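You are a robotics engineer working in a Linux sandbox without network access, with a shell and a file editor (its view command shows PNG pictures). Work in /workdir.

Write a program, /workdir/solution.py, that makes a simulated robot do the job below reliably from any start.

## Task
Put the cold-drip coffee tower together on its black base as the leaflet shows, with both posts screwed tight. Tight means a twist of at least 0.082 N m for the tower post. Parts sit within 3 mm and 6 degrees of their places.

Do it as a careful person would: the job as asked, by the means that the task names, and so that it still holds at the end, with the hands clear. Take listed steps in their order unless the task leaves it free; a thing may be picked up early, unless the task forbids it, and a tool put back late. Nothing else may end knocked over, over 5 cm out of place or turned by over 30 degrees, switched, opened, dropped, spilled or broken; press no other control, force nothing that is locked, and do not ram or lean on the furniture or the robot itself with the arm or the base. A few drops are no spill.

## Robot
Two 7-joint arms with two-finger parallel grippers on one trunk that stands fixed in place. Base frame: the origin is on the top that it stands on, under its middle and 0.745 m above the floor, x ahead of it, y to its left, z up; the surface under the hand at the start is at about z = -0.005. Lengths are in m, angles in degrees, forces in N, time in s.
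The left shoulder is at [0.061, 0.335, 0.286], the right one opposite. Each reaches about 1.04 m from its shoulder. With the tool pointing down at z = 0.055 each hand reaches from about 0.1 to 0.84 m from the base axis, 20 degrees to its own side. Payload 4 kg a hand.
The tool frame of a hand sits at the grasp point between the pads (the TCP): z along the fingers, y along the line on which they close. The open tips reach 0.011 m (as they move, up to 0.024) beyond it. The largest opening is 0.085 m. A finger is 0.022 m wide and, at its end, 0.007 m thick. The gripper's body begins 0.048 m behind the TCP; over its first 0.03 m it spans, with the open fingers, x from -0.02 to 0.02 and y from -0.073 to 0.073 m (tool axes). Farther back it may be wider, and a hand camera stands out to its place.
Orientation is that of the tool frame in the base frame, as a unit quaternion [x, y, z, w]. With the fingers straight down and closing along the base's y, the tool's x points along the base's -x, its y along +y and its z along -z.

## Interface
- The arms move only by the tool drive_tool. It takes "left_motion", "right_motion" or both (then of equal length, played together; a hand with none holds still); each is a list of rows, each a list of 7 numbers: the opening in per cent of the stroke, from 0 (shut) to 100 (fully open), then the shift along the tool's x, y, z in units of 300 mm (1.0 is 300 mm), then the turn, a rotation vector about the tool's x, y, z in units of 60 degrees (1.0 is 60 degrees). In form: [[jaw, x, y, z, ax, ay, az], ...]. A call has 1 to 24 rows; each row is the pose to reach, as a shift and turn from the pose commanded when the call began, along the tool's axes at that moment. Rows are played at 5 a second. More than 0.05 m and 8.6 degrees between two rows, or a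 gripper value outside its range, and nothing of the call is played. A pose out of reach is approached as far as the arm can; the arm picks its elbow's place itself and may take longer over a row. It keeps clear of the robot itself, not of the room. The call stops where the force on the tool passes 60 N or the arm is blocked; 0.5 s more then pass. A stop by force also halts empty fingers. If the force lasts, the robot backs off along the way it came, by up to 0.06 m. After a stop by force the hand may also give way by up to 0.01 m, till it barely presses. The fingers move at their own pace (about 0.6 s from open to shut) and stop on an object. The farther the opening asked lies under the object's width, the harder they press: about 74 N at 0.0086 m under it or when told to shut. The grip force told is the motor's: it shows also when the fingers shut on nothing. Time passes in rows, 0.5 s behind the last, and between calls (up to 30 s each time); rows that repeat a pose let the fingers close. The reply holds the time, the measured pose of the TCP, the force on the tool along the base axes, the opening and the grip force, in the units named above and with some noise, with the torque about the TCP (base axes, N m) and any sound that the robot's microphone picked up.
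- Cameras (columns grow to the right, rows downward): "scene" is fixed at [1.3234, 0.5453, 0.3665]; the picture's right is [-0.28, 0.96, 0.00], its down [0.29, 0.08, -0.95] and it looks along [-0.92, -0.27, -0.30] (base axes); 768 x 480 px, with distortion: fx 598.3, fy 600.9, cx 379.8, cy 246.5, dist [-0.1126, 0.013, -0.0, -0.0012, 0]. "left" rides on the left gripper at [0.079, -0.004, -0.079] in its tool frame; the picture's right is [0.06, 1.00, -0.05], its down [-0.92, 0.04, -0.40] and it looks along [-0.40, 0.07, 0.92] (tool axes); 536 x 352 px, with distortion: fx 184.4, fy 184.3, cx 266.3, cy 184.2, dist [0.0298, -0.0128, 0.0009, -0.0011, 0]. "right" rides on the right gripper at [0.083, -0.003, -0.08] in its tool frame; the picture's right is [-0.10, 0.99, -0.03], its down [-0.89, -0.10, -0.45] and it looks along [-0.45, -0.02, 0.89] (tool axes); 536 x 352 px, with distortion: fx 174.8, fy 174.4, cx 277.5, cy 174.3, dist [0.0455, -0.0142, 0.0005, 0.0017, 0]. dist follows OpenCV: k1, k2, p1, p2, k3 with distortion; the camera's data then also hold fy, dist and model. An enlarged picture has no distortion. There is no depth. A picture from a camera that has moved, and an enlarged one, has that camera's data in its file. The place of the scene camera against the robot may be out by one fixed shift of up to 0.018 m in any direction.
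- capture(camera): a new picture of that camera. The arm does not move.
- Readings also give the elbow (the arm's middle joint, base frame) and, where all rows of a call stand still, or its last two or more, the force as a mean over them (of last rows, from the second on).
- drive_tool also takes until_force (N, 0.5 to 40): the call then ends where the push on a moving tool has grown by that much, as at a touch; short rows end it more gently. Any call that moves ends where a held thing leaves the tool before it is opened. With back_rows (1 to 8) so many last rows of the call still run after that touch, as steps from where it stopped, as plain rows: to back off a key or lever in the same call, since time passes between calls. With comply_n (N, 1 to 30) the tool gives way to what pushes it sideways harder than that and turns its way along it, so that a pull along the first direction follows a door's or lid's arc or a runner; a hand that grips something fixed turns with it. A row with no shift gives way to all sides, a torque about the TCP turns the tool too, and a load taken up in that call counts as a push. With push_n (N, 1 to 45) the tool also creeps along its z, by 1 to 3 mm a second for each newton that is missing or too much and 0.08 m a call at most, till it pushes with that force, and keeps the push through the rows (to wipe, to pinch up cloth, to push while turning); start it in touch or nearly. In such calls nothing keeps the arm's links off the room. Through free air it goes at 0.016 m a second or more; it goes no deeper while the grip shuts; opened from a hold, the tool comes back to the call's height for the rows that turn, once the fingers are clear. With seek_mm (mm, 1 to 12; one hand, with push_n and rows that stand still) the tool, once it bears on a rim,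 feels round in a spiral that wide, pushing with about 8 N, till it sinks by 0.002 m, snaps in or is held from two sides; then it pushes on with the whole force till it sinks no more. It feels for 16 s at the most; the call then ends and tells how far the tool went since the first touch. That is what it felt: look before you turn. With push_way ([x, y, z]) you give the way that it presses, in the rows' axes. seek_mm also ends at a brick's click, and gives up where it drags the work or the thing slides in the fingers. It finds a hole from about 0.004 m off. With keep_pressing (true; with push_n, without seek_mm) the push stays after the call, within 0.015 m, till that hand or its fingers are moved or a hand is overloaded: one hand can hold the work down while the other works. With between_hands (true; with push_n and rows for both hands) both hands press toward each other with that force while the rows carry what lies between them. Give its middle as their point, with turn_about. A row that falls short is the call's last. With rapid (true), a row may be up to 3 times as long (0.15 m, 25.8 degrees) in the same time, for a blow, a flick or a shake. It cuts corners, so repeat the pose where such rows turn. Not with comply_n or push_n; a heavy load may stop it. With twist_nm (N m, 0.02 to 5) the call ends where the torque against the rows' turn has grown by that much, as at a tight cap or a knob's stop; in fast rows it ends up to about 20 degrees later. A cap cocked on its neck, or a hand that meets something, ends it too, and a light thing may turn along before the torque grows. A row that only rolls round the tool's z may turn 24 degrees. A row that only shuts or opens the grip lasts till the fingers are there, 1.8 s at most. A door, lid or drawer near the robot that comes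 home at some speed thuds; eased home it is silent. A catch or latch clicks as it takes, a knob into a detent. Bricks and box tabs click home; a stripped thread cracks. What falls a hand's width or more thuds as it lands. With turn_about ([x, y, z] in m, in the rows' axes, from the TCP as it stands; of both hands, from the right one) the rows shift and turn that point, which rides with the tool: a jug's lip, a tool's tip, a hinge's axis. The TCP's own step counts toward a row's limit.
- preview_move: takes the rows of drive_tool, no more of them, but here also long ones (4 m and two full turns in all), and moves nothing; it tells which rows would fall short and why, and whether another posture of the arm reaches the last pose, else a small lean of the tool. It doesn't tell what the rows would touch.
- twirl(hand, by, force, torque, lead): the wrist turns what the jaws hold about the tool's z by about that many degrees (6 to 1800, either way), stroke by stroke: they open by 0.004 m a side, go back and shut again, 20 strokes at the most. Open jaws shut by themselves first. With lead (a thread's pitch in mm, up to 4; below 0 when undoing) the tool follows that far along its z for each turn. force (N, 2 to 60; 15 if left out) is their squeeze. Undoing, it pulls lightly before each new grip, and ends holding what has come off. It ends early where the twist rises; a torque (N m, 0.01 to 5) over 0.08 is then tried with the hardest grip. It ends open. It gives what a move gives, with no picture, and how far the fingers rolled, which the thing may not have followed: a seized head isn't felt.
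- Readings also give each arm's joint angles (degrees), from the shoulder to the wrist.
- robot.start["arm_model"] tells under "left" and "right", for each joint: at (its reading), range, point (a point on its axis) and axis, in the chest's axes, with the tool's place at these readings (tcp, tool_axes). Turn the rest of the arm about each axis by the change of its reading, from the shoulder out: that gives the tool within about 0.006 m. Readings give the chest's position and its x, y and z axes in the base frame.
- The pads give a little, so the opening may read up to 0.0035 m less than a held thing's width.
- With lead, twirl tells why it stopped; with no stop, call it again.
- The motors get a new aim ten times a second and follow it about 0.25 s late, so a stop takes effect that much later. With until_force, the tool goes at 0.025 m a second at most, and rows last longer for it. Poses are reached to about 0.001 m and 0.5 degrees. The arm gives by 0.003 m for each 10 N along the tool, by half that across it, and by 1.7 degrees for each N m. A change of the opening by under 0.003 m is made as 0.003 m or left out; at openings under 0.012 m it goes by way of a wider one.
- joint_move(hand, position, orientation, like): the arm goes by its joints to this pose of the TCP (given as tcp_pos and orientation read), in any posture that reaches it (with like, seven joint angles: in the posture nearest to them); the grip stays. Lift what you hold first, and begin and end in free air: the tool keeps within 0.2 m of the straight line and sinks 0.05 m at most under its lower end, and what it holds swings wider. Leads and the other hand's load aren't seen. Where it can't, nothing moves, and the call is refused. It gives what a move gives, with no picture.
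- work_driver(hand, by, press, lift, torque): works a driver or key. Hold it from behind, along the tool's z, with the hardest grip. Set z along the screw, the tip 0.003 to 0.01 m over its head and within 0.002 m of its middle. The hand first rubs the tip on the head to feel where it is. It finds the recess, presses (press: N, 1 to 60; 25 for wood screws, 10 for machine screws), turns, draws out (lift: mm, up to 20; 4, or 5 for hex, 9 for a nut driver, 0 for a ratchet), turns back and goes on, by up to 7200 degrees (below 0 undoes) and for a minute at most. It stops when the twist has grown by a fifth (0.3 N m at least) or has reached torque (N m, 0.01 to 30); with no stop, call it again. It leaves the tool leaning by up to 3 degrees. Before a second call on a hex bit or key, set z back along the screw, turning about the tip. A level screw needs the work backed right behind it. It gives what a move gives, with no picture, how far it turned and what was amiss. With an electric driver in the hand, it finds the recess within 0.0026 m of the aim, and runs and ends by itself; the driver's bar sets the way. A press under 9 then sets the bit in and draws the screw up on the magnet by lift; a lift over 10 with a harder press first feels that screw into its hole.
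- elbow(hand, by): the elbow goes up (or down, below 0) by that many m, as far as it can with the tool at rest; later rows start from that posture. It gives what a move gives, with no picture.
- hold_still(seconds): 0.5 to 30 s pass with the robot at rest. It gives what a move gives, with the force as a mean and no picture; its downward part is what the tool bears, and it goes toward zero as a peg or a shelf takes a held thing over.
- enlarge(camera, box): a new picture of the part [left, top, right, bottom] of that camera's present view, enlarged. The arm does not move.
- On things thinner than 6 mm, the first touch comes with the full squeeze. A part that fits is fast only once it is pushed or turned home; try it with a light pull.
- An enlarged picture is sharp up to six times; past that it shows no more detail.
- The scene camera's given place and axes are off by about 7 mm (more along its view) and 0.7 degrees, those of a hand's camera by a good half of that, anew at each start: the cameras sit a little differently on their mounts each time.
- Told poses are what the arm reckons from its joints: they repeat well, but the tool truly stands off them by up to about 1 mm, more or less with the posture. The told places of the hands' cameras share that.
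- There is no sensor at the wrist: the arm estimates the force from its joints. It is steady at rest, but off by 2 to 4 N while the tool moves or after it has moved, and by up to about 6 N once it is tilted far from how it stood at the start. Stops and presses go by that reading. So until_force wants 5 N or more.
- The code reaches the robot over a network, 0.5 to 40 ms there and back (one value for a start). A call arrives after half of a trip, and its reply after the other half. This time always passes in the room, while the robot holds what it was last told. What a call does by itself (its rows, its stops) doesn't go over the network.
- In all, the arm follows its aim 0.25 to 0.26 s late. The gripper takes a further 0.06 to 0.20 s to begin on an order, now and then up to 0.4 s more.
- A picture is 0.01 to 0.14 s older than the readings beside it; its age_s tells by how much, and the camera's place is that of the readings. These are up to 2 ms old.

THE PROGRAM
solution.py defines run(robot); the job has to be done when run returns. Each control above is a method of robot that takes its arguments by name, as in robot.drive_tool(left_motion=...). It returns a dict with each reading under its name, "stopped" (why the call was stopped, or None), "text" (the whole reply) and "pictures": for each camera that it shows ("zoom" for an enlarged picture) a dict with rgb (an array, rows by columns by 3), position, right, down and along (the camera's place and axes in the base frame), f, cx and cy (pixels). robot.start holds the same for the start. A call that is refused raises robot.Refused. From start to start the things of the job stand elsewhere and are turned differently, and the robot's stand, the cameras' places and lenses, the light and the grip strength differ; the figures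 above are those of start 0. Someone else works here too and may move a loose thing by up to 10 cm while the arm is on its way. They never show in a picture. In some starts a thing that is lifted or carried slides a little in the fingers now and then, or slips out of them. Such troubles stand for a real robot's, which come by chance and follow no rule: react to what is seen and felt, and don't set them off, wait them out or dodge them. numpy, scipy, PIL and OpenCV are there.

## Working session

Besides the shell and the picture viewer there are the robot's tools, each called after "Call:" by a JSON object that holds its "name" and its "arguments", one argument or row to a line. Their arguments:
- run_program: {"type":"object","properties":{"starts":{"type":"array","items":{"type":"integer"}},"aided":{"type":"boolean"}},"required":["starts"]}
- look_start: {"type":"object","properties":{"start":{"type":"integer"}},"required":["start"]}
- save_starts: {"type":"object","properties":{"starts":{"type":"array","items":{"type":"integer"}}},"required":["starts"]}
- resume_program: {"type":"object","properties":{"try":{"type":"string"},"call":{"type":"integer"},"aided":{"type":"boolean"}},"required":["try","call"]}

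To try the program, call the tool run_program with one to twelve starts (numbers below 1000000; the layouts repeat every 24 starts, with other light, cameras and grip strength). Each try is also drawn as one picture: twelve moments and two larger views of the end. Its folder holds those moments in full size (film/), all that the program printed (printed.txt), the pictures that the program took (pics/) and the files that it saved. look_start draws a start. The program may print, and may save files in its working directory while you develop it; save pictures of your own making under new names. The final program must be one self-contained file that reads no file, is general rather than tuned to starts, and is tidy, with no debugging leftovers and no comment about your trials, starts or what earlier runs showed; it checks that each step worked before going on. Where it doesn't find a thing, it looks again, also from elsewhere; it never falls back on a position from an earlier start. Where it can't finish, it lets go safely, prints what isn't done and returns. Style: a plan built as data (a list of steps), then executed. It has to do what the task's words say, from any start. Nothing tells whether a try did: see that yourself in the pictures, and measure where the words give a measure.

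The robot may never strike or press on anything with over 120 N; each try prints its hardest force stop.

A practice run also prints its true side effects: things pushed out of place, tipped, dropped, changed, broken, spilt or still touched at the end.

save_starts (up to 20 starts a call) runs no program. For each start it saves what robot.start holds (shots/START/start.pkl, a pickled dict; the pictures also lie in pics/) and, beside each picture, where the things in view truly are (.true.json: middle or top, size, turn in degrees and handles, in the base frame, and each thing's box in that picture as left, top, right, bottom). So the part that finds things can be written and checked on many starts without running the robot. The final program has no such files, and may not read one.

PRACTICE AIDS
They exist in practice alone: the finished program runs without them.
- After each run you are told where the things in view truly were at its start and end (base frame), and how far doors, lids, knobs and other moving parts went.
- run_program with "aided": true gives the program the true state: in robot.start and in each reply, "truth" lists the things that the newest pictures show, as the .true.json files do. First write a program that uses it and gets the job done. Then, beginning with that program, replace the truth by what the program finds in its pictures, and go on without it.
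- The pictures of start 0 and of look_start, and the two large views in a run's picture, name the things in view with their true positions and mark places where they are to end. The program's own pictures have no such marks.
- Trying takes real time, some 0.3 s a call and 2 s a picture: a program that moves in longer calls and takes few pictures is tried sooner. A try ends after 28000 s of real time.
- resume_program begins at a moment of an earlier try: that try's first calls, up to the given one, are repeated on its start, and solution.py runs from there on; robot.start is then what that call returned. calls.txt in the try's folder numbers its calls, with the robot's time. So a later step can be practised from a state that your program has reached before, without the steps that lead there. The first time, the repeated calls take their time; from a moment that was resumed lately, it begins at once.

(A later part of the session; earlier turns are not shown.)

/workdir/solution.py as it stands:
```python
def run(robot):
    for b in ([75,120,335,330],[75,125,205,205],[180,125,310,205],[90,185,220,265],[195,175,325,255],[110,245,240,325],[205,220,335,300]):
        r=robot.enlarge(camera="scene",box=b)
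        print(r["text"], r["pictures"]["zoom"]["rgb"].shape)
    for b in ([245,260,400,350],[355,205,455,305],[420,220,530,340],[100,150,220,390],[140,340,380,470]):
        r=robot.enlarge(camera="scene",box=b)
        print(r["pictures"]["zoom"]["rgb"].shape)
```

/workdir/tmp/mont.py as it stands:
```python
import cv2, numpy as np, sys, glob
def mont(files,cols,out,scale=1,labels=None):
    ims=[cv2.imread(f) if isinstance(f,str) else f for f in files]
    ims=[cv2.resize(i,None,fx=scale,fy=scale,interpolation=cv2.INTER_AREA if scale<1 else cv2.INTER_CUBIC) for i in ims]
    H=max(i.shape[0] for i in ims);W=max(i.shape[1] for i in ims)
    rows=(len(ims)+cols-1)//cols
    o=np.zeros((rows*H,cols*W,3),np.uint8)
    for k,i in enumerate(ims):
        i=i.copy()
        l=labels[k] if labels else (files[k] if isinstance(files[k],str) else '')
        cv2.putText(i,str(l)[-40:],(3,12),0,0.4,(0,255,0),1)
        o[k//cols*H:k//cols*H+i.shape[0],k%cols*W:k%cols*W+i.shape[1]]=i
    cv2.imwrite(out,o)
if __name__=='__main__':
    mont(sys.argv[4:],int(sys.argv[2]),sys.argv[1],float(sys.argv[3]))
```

View /workdir/tmp/a.png

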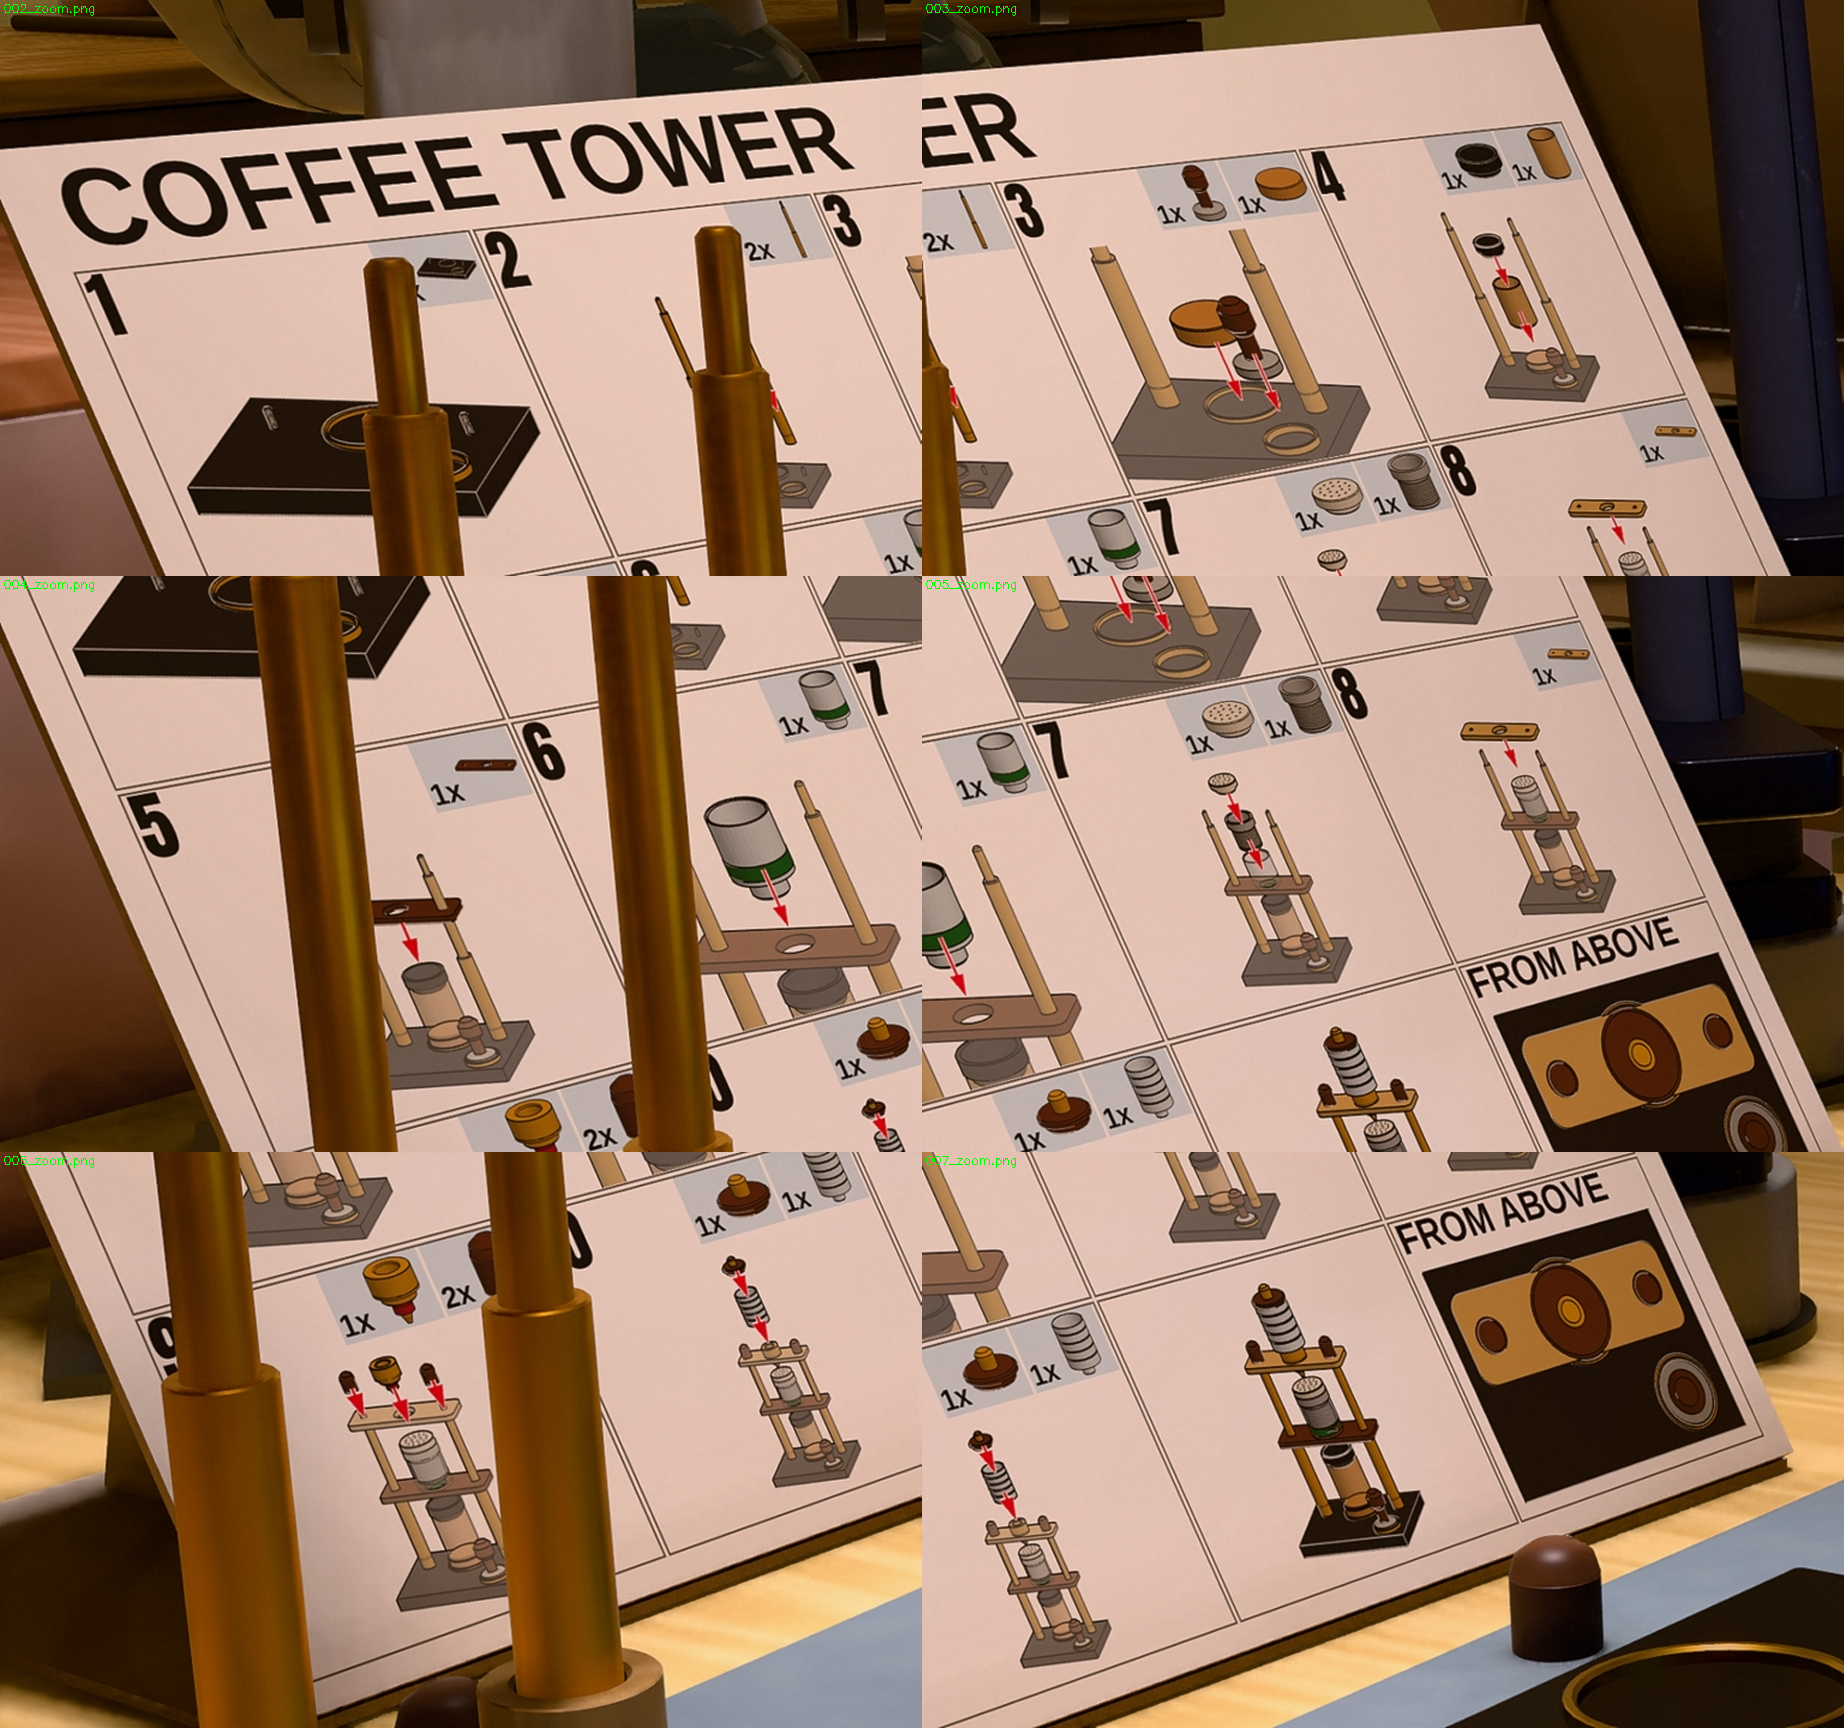

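View /workdir/tmp/b.png

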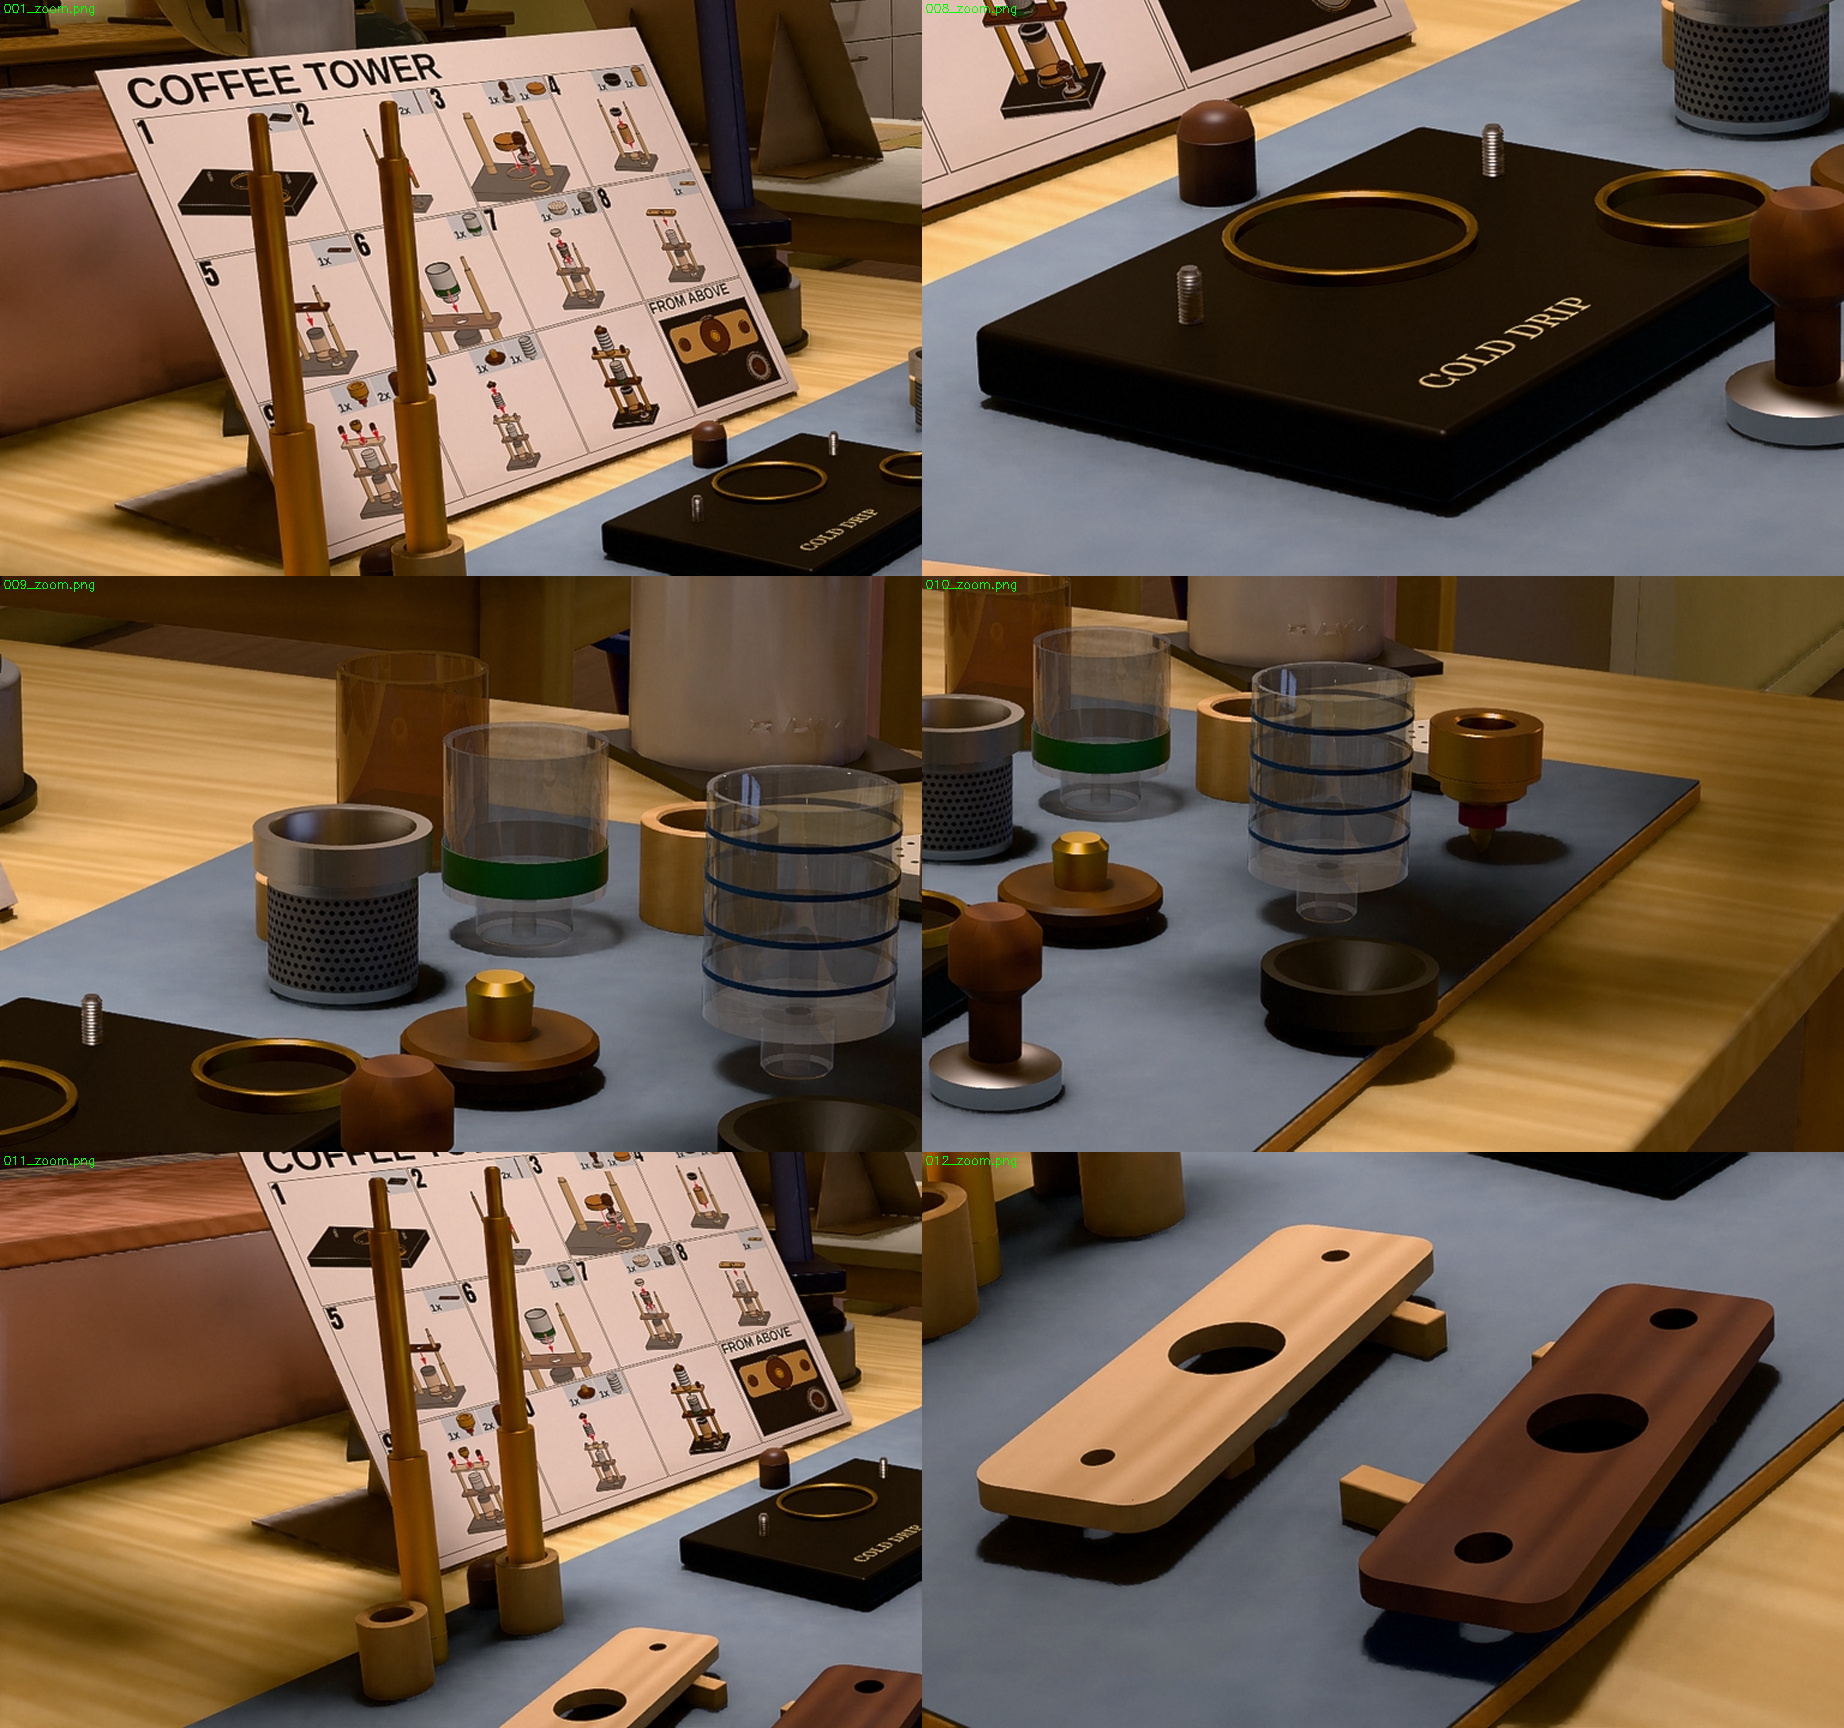

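```bash
cd /workdir; pip list 2>/dev/null | head -40; which gcc g++ cc; cat > tmp/tab2.py <<'E'
import json,glob,pickle,collections,numpy as np
def truth(s):
    seen={}
    for f in glob.glob(f'/workdir/shots/{s%24}/pics/*.true.json'):
        for t in json.load(open(f))['things']:
            seen[(t['name'],tuple(t['centre']))]=t
    return sorted(seen.values(),key=lambda t:t['name'])
if __name__=='__main__':
  for s in range(24):
    T=truth(s)
    if not T: continue
    if s==0: print([t['name'] for t in T])
    print(s,' '.join('%d/%d'%(t['size'][0]*1000+.5,t['size'][2]*1000+.5) for t in T),'|',' '.join('%d'%round(t['foot_top_z'][0]*1000) for t in T), [t['centre'][:2] for t in T if t['name']=='tower post'])
E
python3 tmp/tab2.py
cat > tmp/base.py <<'E'
import time, pickle
import numpy as np, cv2
from scipy.spatial.transform import Rotation as Rot
def unit(v): return np.asarray(v,float)/np.linalg.norm(v)
DOWN=np.diag([-1.,1,-1])
def Rz(a): return Rot.from_euler('z',a,degrees=True).as_matrix()
def Ry(a): return Rot.from_euler('y',a,degrees=True).as_matrix()
def Rx(a): return Rot.from_euler('x',a,degrees=True).as_matrix()
def proj(p,X):
    X=np.atleast_2d(X)-p['position']
    z=X@p['along']; x=X@p['right']/z; y=X@p['down']/z
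    if 'dist' in p and p['dist'] is not None:
        k1,k2,p1,p2,k3=p['dist']; r=x*x+y*y; g=1+k1*r+k2*r*r
        x,y=x*g+2*p1*x*y+p2*(r+2*x*x),y*g+p1*(r+2*y*y)+2*p2*x*y
    return np.c_[x*p['f']+p['cx'],y*p.get('fy',p['f'])+p['cy']]
class B:
    def __init__(s,robot):
        s.r=robot; s.last=robot.start; s.cmd={h:s.pose(h) for h in('left','right')}; s.jaw={'left':100,'right':100}
        s.mount={}; s.log=[]
        for h in s.cmd:
            p,R=s.cmd[h]; c=robot.start['pictures'][h]
            s.mount[h]=(R.T@(c['position']-p),R.T@np.c_[c['right'],c['down'],c['along']])
    def pose(s,h): return np.array(s.last[h+'_tcp_pos']),Rot.from_quat(s.last[h+'_orientation']).as_matrix()
    def cam(s,h):
        c=dict(s.r.start['pictures'][h])
        if h!='scene':
            p,R=s.pose(h); t,M=s.mount[h]; M=R@M
            c.update(position=p+R@t,right=M[:,0],down=M[:,1],along=M[:,2])
        return c
    def go(s,h,p=None,R=None,jaw=None,step=0.04,astep=8,**kw):
        if jaw is not None: s.jaw[h]=jaw
        p=s.cmd[h][0] if p is None else np.array(p,float); R=s.cmd[h][1] if R is None else R
        while True:
            p0,R0=s.cmd[h]; d=R0.T@(p-p0); w=Rot.from_matrix(R0.T@R).as_rotvec(degrees=True)
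            n=int(max(1,np.ceil(np.linalg.norm(d)/step),np.ceil(np.linalg.norm(w)/astep))); m=min(n,24)
            rows=[[s.jaw[h],*(d*k/n/0.3),*(w*k/n/60)] for k in range(1,m+1)]
            s.last=s.r.drive_tool(**{h+'_motion':[[float(x) for x in r] for r in rows]},**kw)
            s.cmd[h]=(p0+R0@d*m/n,R0@Rot.from_rotvec(w*m/n,degrees=True).as_matrix())
            if s.last['stopped']:
                print('STOP',s.last['stopped']); s.cmd[h]=s.pose(h); return s.last
            if m==n: return s.last
    def jm(s,h,p,R,**kw):
        s.last=s.r.joint_move(hand=h,position=[float(x) for x in p],orientation=[float(x) for x in Rot.from_matrix(R).as_quat()],**kw)
        s.cmd[h]=(np.array(p,float),R); return s.last
    def zoom(s,h,X,rad,tag=''):
        c=s.cam(h); H,W=c['rgb'].shape[:2]
        u=proj(c,X)[0]; hh=max(H/12,rad*c['f']/((np.array(X)-c['position'])@c['along'])); hh=min(hh,H/2); hw=hh*W/H
        u=np.clip(u,[hw,hh],[W-hw,H-hh])
        r=s.r.enlarge(camera=h,box=[int(u[0]-hw),int(u[1]-hh),int(u[0]+hw),int(u[1]+hh)])
        z=r['pictures']['zoom']; s.log.append(dict(tag=tag,hand=h,pose=None if h=='scene' else s.pose(h),pic={k:v for k,v in z.items() if k!='rgb'}))
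        return z
E
cat tmp/base.py > solution.py; cat >> solution.py <<'E'
def run(robot):
    b=B(robot); sc=b.cam('scene')
    P=np.array([0.68,-0.05,0.34]); d=sc['position']-P; a=np.degrees(np.arctan2(d[1],d[0]))
    P=np.array([0.58,-0.02,0.27]); d=sc['position']-P; a=np.degrees(np.arctan2(d[1],d[0]))
    t=time.time()
    print(b.go('right',[0.4,-0.35,0.4])['text'],time.time()-t)
    print(b.go('left',P,Rz(a)@DOWN)['text'],time.time()-t)
    for j in (100,65,30,0):
        print(j,b.go('left',jaw=j)['left_grip_width'])
        b.zoom('scene',P+[0,0,0.04],0.07)
    b.zoom('scene',P+[0,0,0.14],0.18)
    print(time.time()-t)
    print(b.go('left',P,Rz(a+90)@DOWN,jaw=65)['text'])
    b.zoom('scene',P+[0,0,0.08],0.11)
    b.zoom('scene',P+[0,0,0.14],0.18)
    print(robot.preview_move(left_motion=[[65,0,0,0,0,0,-1.5]])['text'])
    print(b.jm('left',P,Rz(a+180)@DOWN)['text'],time.time()-t)
    b.zoom('scene',P+[0,0,0.08],0.11)
    r=robot.capture(camera='left'); print(r.keys(), r['text'])
    r=robot.capture(camera='right')
    print(robot.hold_still(seconds=20)['text'],time.time()-t)
    pickle.dump(b.log,open('log.pkl','wb'))
E
```

```text
['brewing cup', 'coffee tamper', 'cork pad', 'dark tower shelf', 'drip valve', 'filter basket', 'flask lid', 'funnel top', 'pale tower shelf', 'post knob', 'post knob', 'small carafe', 'tower post', 'tower post', 'water flask', 'water spreader']
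0 53/63 38/54 55/13 165/8 40/48 54/50 55/30 54/19 165/8 21/26 21/26 52/65 19/245 19/245 54/81 52/17 | 3 -5 3 15 3 3 3 3 15 3 3 3 3 3 3 3 [[0.741, 0.144], [0.818, 0.174]]
1 55/66 40/56 58/14 172/8 42/50 56/52 58/31 56/20 172/8 22/27 22/27 54/68 20/256 20/256 57/85 54/18 | 6 6 6 18 6 6 6 6 18 6 6 6 6 6 6 6 [[0.499, -0.21], [0.564, -0.273]]
2 54/64 39/54 56/14 167/8 41/48 54/50 56/30 54/19 167/8 21/26 21/26 52/66 19/248 19/248 55/82 52/17 | 9 9 -2 20 9 9 9 9 20 9 9 9 9 9 9 9 [[0.504, -0.262], [0.557, -0.33]]
3 53/63 38/53 55/13 163/8 40/47 53/49 55/29 53/19 163/8 21/26 21/26 51/65 19/243 19/243 54/81 51/17 | 7 7 7 19 7 7 -4 7 19 -1 7 7 7 7 7 7 [[0.503, -0.262], [0.556, -0.329]]
5 54/64 39/55 57/14 168/8 41/49 55/51 57/30 55/20 168/8 21/26 21/26 53/66 19/250 19/250 55/83 53/18 | 4 4 -7 15 3 4 4 4 15 4 4 4 4 4 4 4 [[0.502, -0.28], [0.53, -0.334]]
6 52/62 38/53 55/13 162/8 40/47 53/49 55/29 53/19 162/8 21/25 21/25 51/64 18/241 18/241 53/80 51/17 | 4 4 4 15 4 4 4 4 15 4 4 4 4 4 4 -5 [[0.511, -0.239], [0.57, -0.3]]
7 55/66 40/56 58/14 172/8 42/50 56/52 58/31 56/20 172/8 22/27 22/27 54/68 20/256 20/256 57/85 54/18 | 7 7 7 19 7 7 7 7 19 7 7 7 7 7 7 7 [[0.532, -0.257], [0.578, -0.352]]
8 52/62 38/53 54/13 162/8 39/47 53/49 54/29 53/19 162/8 21/25 21/25 51/64 18/240 18/240 53/80 51/17 | 5 -4 -4 16 5 5 5 5 16 5 -4 5 5 5 5 5 [[0.47, -0.237], [0.533, -0.335]]
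9 52/62 38/53 55/13 163/8 40/47 53/49 55/29 53/19 163/8 21/26 21/26 51/64 19/242 19/242 54/80 51/17 | 0 0 0 12 -8 0 0 0 12 0 0 0 0 0 0 0 [[0.522, -0.139], [0.598, -0.217]]
10 52/62 38/53 54/13 161/8 39/47 53/49 54/29 53/19 161/8 21/25 21/25 51/64 18/240 18/240 53/80 51/17 | -10 -1 -10 10 -1 -1 -1 -1 10 -1 -1 -1 -1 -1 -10 -1 [[0.545, -0.17], [0.609, -0.225]]
11 52/62 37/52 54/13 161/7 39/47 52/49 54/29 52/19 161/7 21/25 21/25 50/64 18/239 18/239 53/79 50/17 | 6 6 6 17 6 6 6 6 17 6 6 6 6 6 -2 6 [[0.52, -0.215], [0.58, -0.275]]
12 52/62 38/53 55/13 163/8 40/47 53/49 55/29 53/19 163/8 21/26 21/26 51/64 19/242 19/242 54/80 51/17 | 0 -8 0 12 0 0 0 0 12 0 0 0 0 0 0 0 [[0.54, -0.178], [0.591, -0.211]]
13 52/62 37/52 54/13 160/7 39/47 52/49 54/29 52/19 160/7 21/25 21/25 50/63 18/239 18/239 53/79 50/17 | -1 7 7 18 -1 -1 7 7 18 -1 7 7 7 7 7 7 [[0.456, -0.187], [0.514, -0.249]]
14 53/63 38/53 55/13 163/8 40/47 53/49 55/29 53/19 163/8 21/26 21/26 51/65 19/243 19/243 54/81 51/17 | 0 0 0 11 0 0 0 0 11 0 0 0 0 0 0 0 [[0.516, -0.201], [0.574, -0.264]]
15 55/66 40/56 58/14 172/8 42/50 56/52 58/31 56/20 172/8 22/27 22/27 54/68 20/256 20/256 57/85 54/18 | -1 -22 2 14 2 2 2 2 14 2 2 2 2 2 2 2 [[0.523, -0.217], [0.572, -0.259]]
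16 55/66 40/56 58/14 171/8 42/50 56/52 58/31 56/20 171/8 22/27 22/27 54/68 20/255 20/255 56/85 54/18 | 8 8 8 20 8 8 8 8 20 8 8 8 8 8 8 8 [[0.518, -0.271], [0.599, -0.33]]
17 54/64 39/55 56/14 168/8 41/49 55/51 56/30 55/19 168/8 21/26 21/26 53/66 19/249 19/249 55/83 53/18 | 4 4 -7 16 4 -7 4 -8 16 4 -5 4 4 4 7 4 [[0.549, -0.21], [0.613, -0.27]]
18 51/61 37/52 54/13 159/7 39/46 52/48 54/29 52/19 159/7 20/25 20/25 50/63 18/237 18/237 52/79 50/17 | 0 0 0 12 4 0 0 0 12 -8 0 0 0 0 0 -14 [[0.575, -0.219], [0.64, -0.27]]
19 55/65 40/55 57/14 170/8 42/50 55/51 57/31 55/20 170/8 22/27 22/27 53/67 19/253 19/253 56/84 53/18 | 9 9 9 21 0 9 9 9 21 9 9 9 9 9 9 9 [[0.505, -0.243], [0.559, -0.34]]
20 54/65 39/55 57/14 169/8 41/49 55/51 57/30 55/20 169/8 22/27 22/27 53/67 19/251 19/251 56/83 53/18 | -1 -1 -1 11 -1 -26 -1 -13 11 -1 -1 -1 -1 -1 -1 -1 [[0.491, -0.277], [0.571, -0.332]]
21 53/63 38/53 55/13 164/8 40/48 53/50 55/30 53/19 164/8 21/26 21/26 52/65 19/244 19/244 54/81 52/17 | 8 8 7 19 8 8 8 8 19 8 8 8 8 8 8 8 [[0.513, -0.15], [0.577, -0.23]]
22 53/63 38/53 55/13 164/8 40/48 53/50 55/30 53/19 164/8 21/26 21/26 52/65 19/244 19/244 54/81 52/17 | 0 -8 0 12 0 0 0 0 12 0 0 -9 0 0 0 0 [[0.502, -0.187], [0.594, -0.252]]
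23 54/64 39/55 57/14 168/8 41/49 55/51 57/30 55/20 168/8 21/26 21/26 53/66 19/250 19/250 55/83 53/18 | 8 8 8 19 8 8 8 8 19 8 8 8 8 8 8 -6 [[0.551, -0.184], [0.621, -0.266]]
which: no gcc in (/usr/local/sbin:/usr/local/bin:/usr/sbin:/usr/bin:/sbin:/bin)
which: no g++ in (/usr/local/sbin:/usr/local/bin:/usr/sbin:/usr/bin:/sbin:/bin)
which: no cc in (/usr/local/sbin:/usr/local/bin:/usr/sbin:/usr/bin:/sbin:/bin)
```

Call:
{"name": "run_program", "arguments": {
  "starts": [5],
  "aided": true
}}

```text
start 5: the program ran to its end; ended at 35 s after 20 calls; force stops 0; side effects: none; picture: runs/004_start5/film.png
truly, at the start (base frame, m): cork pad middle [0.671, -0.019, 0.007], turned 110.0 degrees; coffee tamper middle [0.531, -0.01, 0.031], turned 4.0 degrees; small carafe middle [0.169, 0.143, 0.037], turned 150.0 degrees; funnel top middle [0.524, 0.111, 0.013], turned 120.0 degrees; dark tower shelf middle [0.734, -0.182, 0.019], turned -38.0 degrees; pale tower shelf middle [0.653, -0.266, 0.019], turned 143.0 degrees; brewing cup middle [0.274, 0.138, 0.036], turned 41.0 degrees; filter basket middle [0.303, 0.064, 0.029], turned -164.0 degrees; water spreader middle [0.295, 0.282, 0.012], turned 108.0 degrees; post knob middle [0.463, -0.301, 0.017], turned 118.0 degrees; post knob middle [0.317, -0.1, 0.017], turned 82.0 degrees; drip valve middle [0.382, 0.243, 0.028], turned -101.0 degrees; water flask middle [0.427, 0.155, 0.045], turned 134.0 degrees; flask lid middle [0.402, 0.073, 0.019], turned -6.0 degrees; tower post middle [0.502, -0.28, 0.128], turned -35.0 degrees; tower post middle [0.53, -0.334, 0.128], turned 154.0 degrees
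truly, at the end (base frame, m): cork pad middle [0.671, -0.019, 0.007], turned 110.0 degrees; coffee tamper middle [0.531, -0.01, 0.031], turned 4.0 degrees; small carafe middle [0.169, 0.143, 0.037], turned 150.0 degrees; funnel top middle [0.524, 0.111, 0.013], turned 120.0 degrees; dark tower shelf middle [0.734, -0.182, 0.019], turned -38.0 degrees; pale tower shelf middle [0.653, -0.266, 0.019], turned 143.0 degrees; brewing cup middle [0.274, 0.138, 0.036], turned 41.0 degrees; filter basket middle [0.303, 0.064, 0.029], turned -164.0 degrees; water spreader middle [0.295, 0.282, 0.012], turned 108.0 degrees; post knob middle [0.463, -0.301, 0.017], turned 118.0 degrees; post knob middle [0.317, -0.1, 0.017], turned 82.0 degrees; drip valve middle [0.382, 0.243, 0.028], turned -101.0 degrees; water flask middle [0.427, 0.155, 0.045], turned 134.0 degrees; flask lid middle [0.402, 0.073, 0.019], turned -6.0 degrees; tower post middle [0.502, -0.28, 0.128], turned -35.0 degrees; tower post middle [0.53, -0.334, 0.128], turned 154.0 degrees
1.0]] 1.4894616603851318
100 0.0853
65 0.0552
30 0.0251
0 0.0
7.451415300369263
t: 9.9
left_tcp_pos: [0.5798, -0.0203, 0.2697]
left_orientation: [-0.555, 0.832, -0.001, 0.002]
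left_wrist_force: [0.4, -0.3, 0.1]
left_moment: [-0.03, 0.09, -0.02]
left_grip_width: 0.0549
left_grasp_force: 0.1
left_joint angles: [29.0, 48.8, -15.7, 39.8, 12.0, 92.3, 73.7]
left_elbow: [0.339, 0.1821, 0.564]
right_tcp_pos: [0.4, -0.3503, 0.3998]
right_orientation: [0.0, 1.0, 0.0, 0.0]
right_wrist_force: [1.1, 0.4, 0.4]
right_moment: [-0.18, 0.15, -0.07]
right_grip_width: 0.0853
right_grasp_force: 0.0
right_joint angles: [-62.6, 31.8, -101.4, 84.3, 31.7, 100.9, 145.9]
right_elbow: [0.1482, -0.528, 0.6468]
left joints allow a turn about the tool's z of: [110.0, -270.0]
chest position: [0.0001, 0.0001, 0.2858]
chest axes: [[1.0, 0.0, 0.0], [0.0, 1.0, 0.0], [0.0, 0.0, 1.0]]
every row is in reach
t: 14.6
left_tcp_pos: [0.5799, -0.0201, 0.2701]
left_orientation: [0.98, -0.198, -0.001, 0.002]
left_wrist_force: [0.3, 0.3, -1.0]
left_moment: [-0.02, 0.02, -0.04]
left_grip_width: 0.0549
left_grasp_force: 0.0
left_joint angles: [38.8, 48.1, 15.7, 40.2, -11.8, 92.8, -6.0]
left_elbow: [0.3081, 0.1377, 0.5661]
right_tcp_pos: [0.4, -0.3503, 0.3998]
right_orientation: [0.0, 1.0, 0.0, 0.0]
right_wrist_force: [1.0, 0.3, 0.2]
right_moment: [-0.16, 0.14, -0.07]
right_grip_width: 0.0853
right_grasp_force: 0.0
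right_joint angles: [-62.6, 31.8, -101.4, 84.3, 31.7, 100.9, 145.9]
right_elbow: [0.1482, -0.528, 0.6468]
chest position: [0.0001, 0.0001, 0.2858]
chest axes: [[1.0, 0.0, 0.0], [0.0, 1.0, 0.0], [0.0, 0.0, 1.0]] 12.554520845413208
dict_keys(['stopped', 'text', 'taken', 'truth', 'pictures']) taken
t: 35.2
left_tcp_pos: [0.5799, -0.0199, 0.2698]
left_orientation: [0.98, -0.198, -0.001, 0.002]
left_wrist_force: [0.3, 0.3, -0.7]
left_mean force: [0.39, 0.25, -0.81]
left_moment: [-0.02, 0.03, -0.04]
left_grip_width: 0.0549
left_grasp_force: 0.1
left_joint angles: [38.8, 48.1, 15.7, 40.2, -11.8, 92.8, -5.9]
left_elbow: [0.3081, 0.1377, 0.5661]
right_tcp_pos: [0.3999, -0.3503, 0.3998]
right_orientation: [0.0, 1.0, 0.0, 0.0]
right_wrist_force: [0.9, 0.4, 0.5]
right_mean force: [1.09, 0.38, 0.44]
right_moment: [-0.18, 0.12, -0.07]
right_grip_width: 0.0853
right_grasp_force: 0.2
right_joint angles: [-62.6, 31.8, -101.4, 84.3, 31.7, 100.9, 145.9]
right_elbow: [0.1482, -0.528, 0.6468]
chest position: [0.0001, 0.0001, 0.2858]
chest axes: [[1.0, 0.0, 0.0], [0.0, 1.0, 0.0], [0.0, 0.0, 1.0]] 23.139901161193848
```

```bash
cd /workdir; cat runs/004_start5/calls.txt | tr '\n' ';'; grep -E "^t:|\]\] [0-9]" runs/004_start5/printed.txt; cd runs/004_start5/pics; ls *.png| tr '\n' ' '; python3 /workdir/tmp/mont.py /workdir/tmp/a.png 3 0.85 $(ls *zoom*.png) $(ls *left.png | tail -1)
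```

```text
1 1.3 s drive_tool;2 2.9 s drive_tool;3 3.6 s drive_tool;4 3.6 s enlarge;5 4.7 s drive_tool;6 4.7 s enlarge;7 5.8 s drive_tool;8 5.8 s enlarge;9 7.0 s drive_tool;10 7.0 s enlarge;11 7.0 s enlarge;12 9.9 s drive_tool;13 9.9 s enlarge;14 9.9 s enlarge;15 9.9 s preview_move;16 14.6 s joint_move;17 14.7 s enlarge;18 14.7 s capture;19 14.7 s capture;20 35.2 s hold_still;t: 1.3
chest axes: [[1.0, 0.0, 0.0], [0.0, 1.0, 0.0], [0.0, 0.0, 1.0]] 0.744814395904541
t: 2.9
chest axes: [[1.0, -0.0001, 0.0], [0.0001, 1.0, 0.0], [0.0, 0.0, 1.0]] 1.4894616603851318
t: 9.9
t: 14.6
chest axes: [[1.0, 0.0, 0.0], [0.0, 1.0, 0.0], [0.0, 0.0, 1.0]] 12.554520845413208
t: 35.2
chest axes: [[1.0, 0.0, 0.0], [0.0, 1.0, 0.0], [0.0, 0.0, 1.0]] 23.139901161193848
000_left.png 000_right.png 000_scene.png 004_zoom.png 006_zoom.png 009_zoom.png 011_zoom.png 012_zoom.png 014_zoom.png 015_zoom.png 019_zoom.png 020_left.png 021_right.png 
```

View /workdir/tmp/a.png

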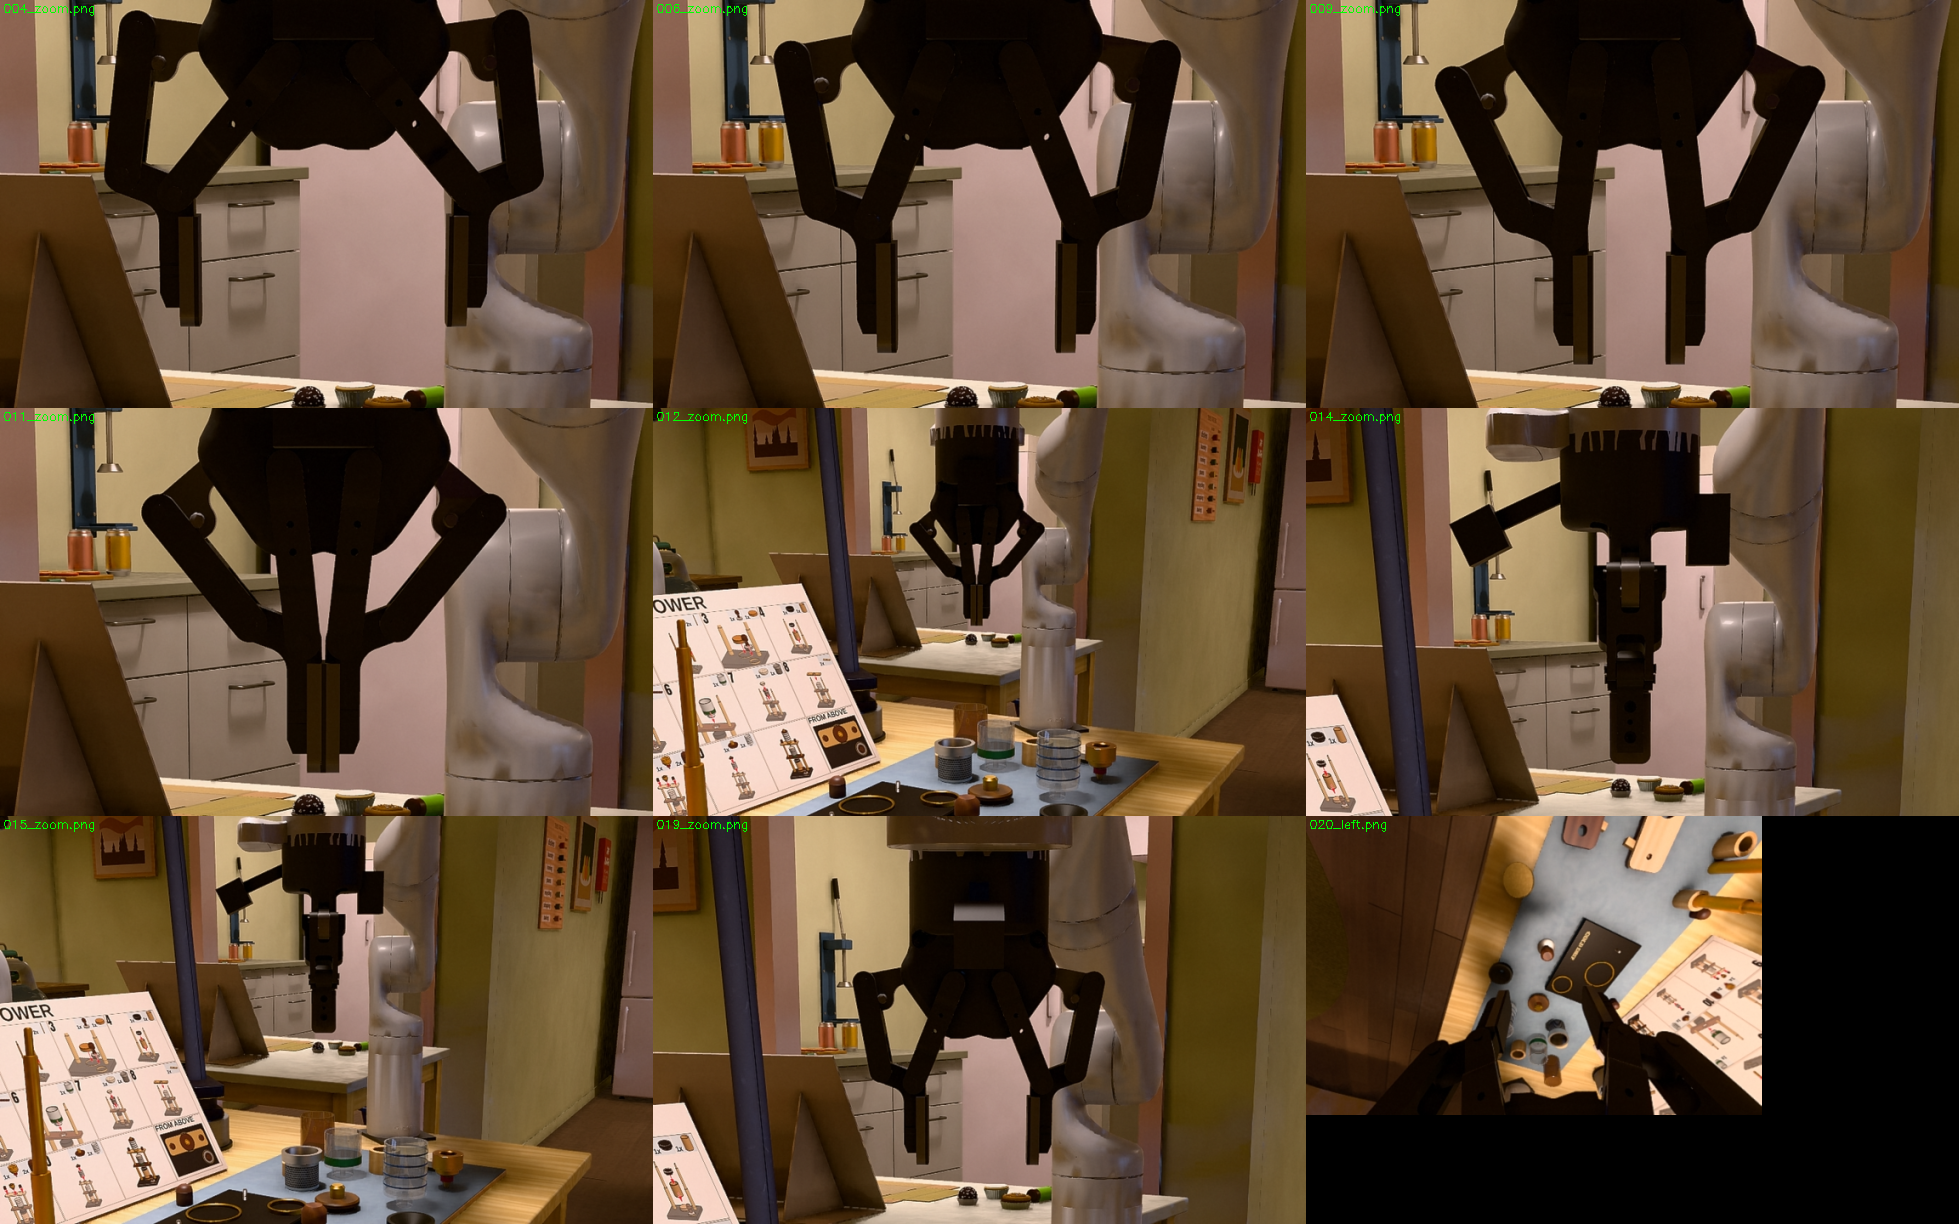

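```bash
cd /workdir; cat > tmp/dev.py <<'E'
import sys,json,glob,os,pickle; sys.path.insert(0,'/workdir/tmp')
from base import *
from mont import mont
from tab2 import truth
def load(f):
    f=f.rsplit('.',1)[0] if f.endswith(('.png','.json')) else f
    p=json.load(open(f+'.json')); p={k:(np.array(v) if isinstance(v,list) else v) for k,v in p.items()}
    p['rgb']=cv2.imread(f+'.png')[:,:,::-1].copy(); return p
def rect(p,O,ex,ey,xr,yr,ppm=5,grid=10,gamma=0.6):
    xs=np.arange(xr[0]*ppm,xr[1]*ppm)/ppm; ys=np.arange(yr[0]*ppm,yr[1]*ppm)/ppm
    X,Y=np.meshgrid(xs,ys); P=np.array(O)+X.reshape(-1,1)*np.array(ex)/1e3+Y.reshape(-1,1)*np.array(ey)/1e3
    u=proj(p,P).astype(np.float32).reshape(*X.shape,2)
    im=cv2.remap(p['rgb'],u[...,0],u[...,1],cv2.INTER_CUBIC)[:,:,::-1]
    im=(255*(im/255.)**gamma).astype(np.uint8).copy(); o=im.copy()
    for g in range(int(np.ceil(xr[0]/grid))*grid,xr[1],grid):
        c=int((g-xr[0])*ppm); cv2.line(o,(c,0),(c,len(ys)),(0,255,0),1); cv2.putText(im,str(g),(c+1,10),0,0.33,(255,255,0),1); cv2.putText(o,str(g),(c+1,10),0,0.33,(255,255,0),1)
    for g in range(int(np.ceil(yr[0]/grid))*grid,yr[1],grid):
        c=int((g-yr[0])*ppm); cv2.line(o,(0,c),(len(xs),c),(0,255,0),1); cv2.putText(im,str(g),(0,c-1),0,0.33,(255,255,0),1); cv2.putText(o,str(g),(0,c-1),0,0.33,(255,255,0),1)
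    return cv2.addWeighted(im,0.72,o,0.28,0)
E
cat > tmp/t.py <<'E'
from dev import *
L=pickle.load(open('/workdir/runs/004_start5/log.pkl','rb'))
fs=sorted(glob.glob('/workdir/runs/004_start5/pics/*zoom.png'))
P=np.array([0.58,-0.02,0.27]); d=load(fs[0])['position']-P; a=np.degrees(np.arctan2(d[1],d[0]))
R=Rz(a)@DOWN; R2=Rz(a+90)@DOWN; R3=Rz(a+180)@DOWN
ims=[rect(load(fs[k]),P,R[:,1],R[:,2],(-80,80),(-90,40),3) for k in range(4)]
mont(ims,4,'/workdir/tmp/a.png')
a1=rect(load(fs[6]),P,-R2[:,0],R2[:,2],(-120,100),(-200,40),3);a2=rect(load(fs[5]),P,-R2[:,0],R2[:,2],(-120,100),(-200,40),3);a3=rect(load(fs[7]),P,-R3[:,1],R3[:,2],(-100,100),(-200,40),3)
cv2.imwrite('/workdir/tmp/a.png',np.vstack([np.hstack(ims),np.hstack([a1,a2,a3])]))
E
cd tmp; python3 t.py
```

```text
(no output)
```

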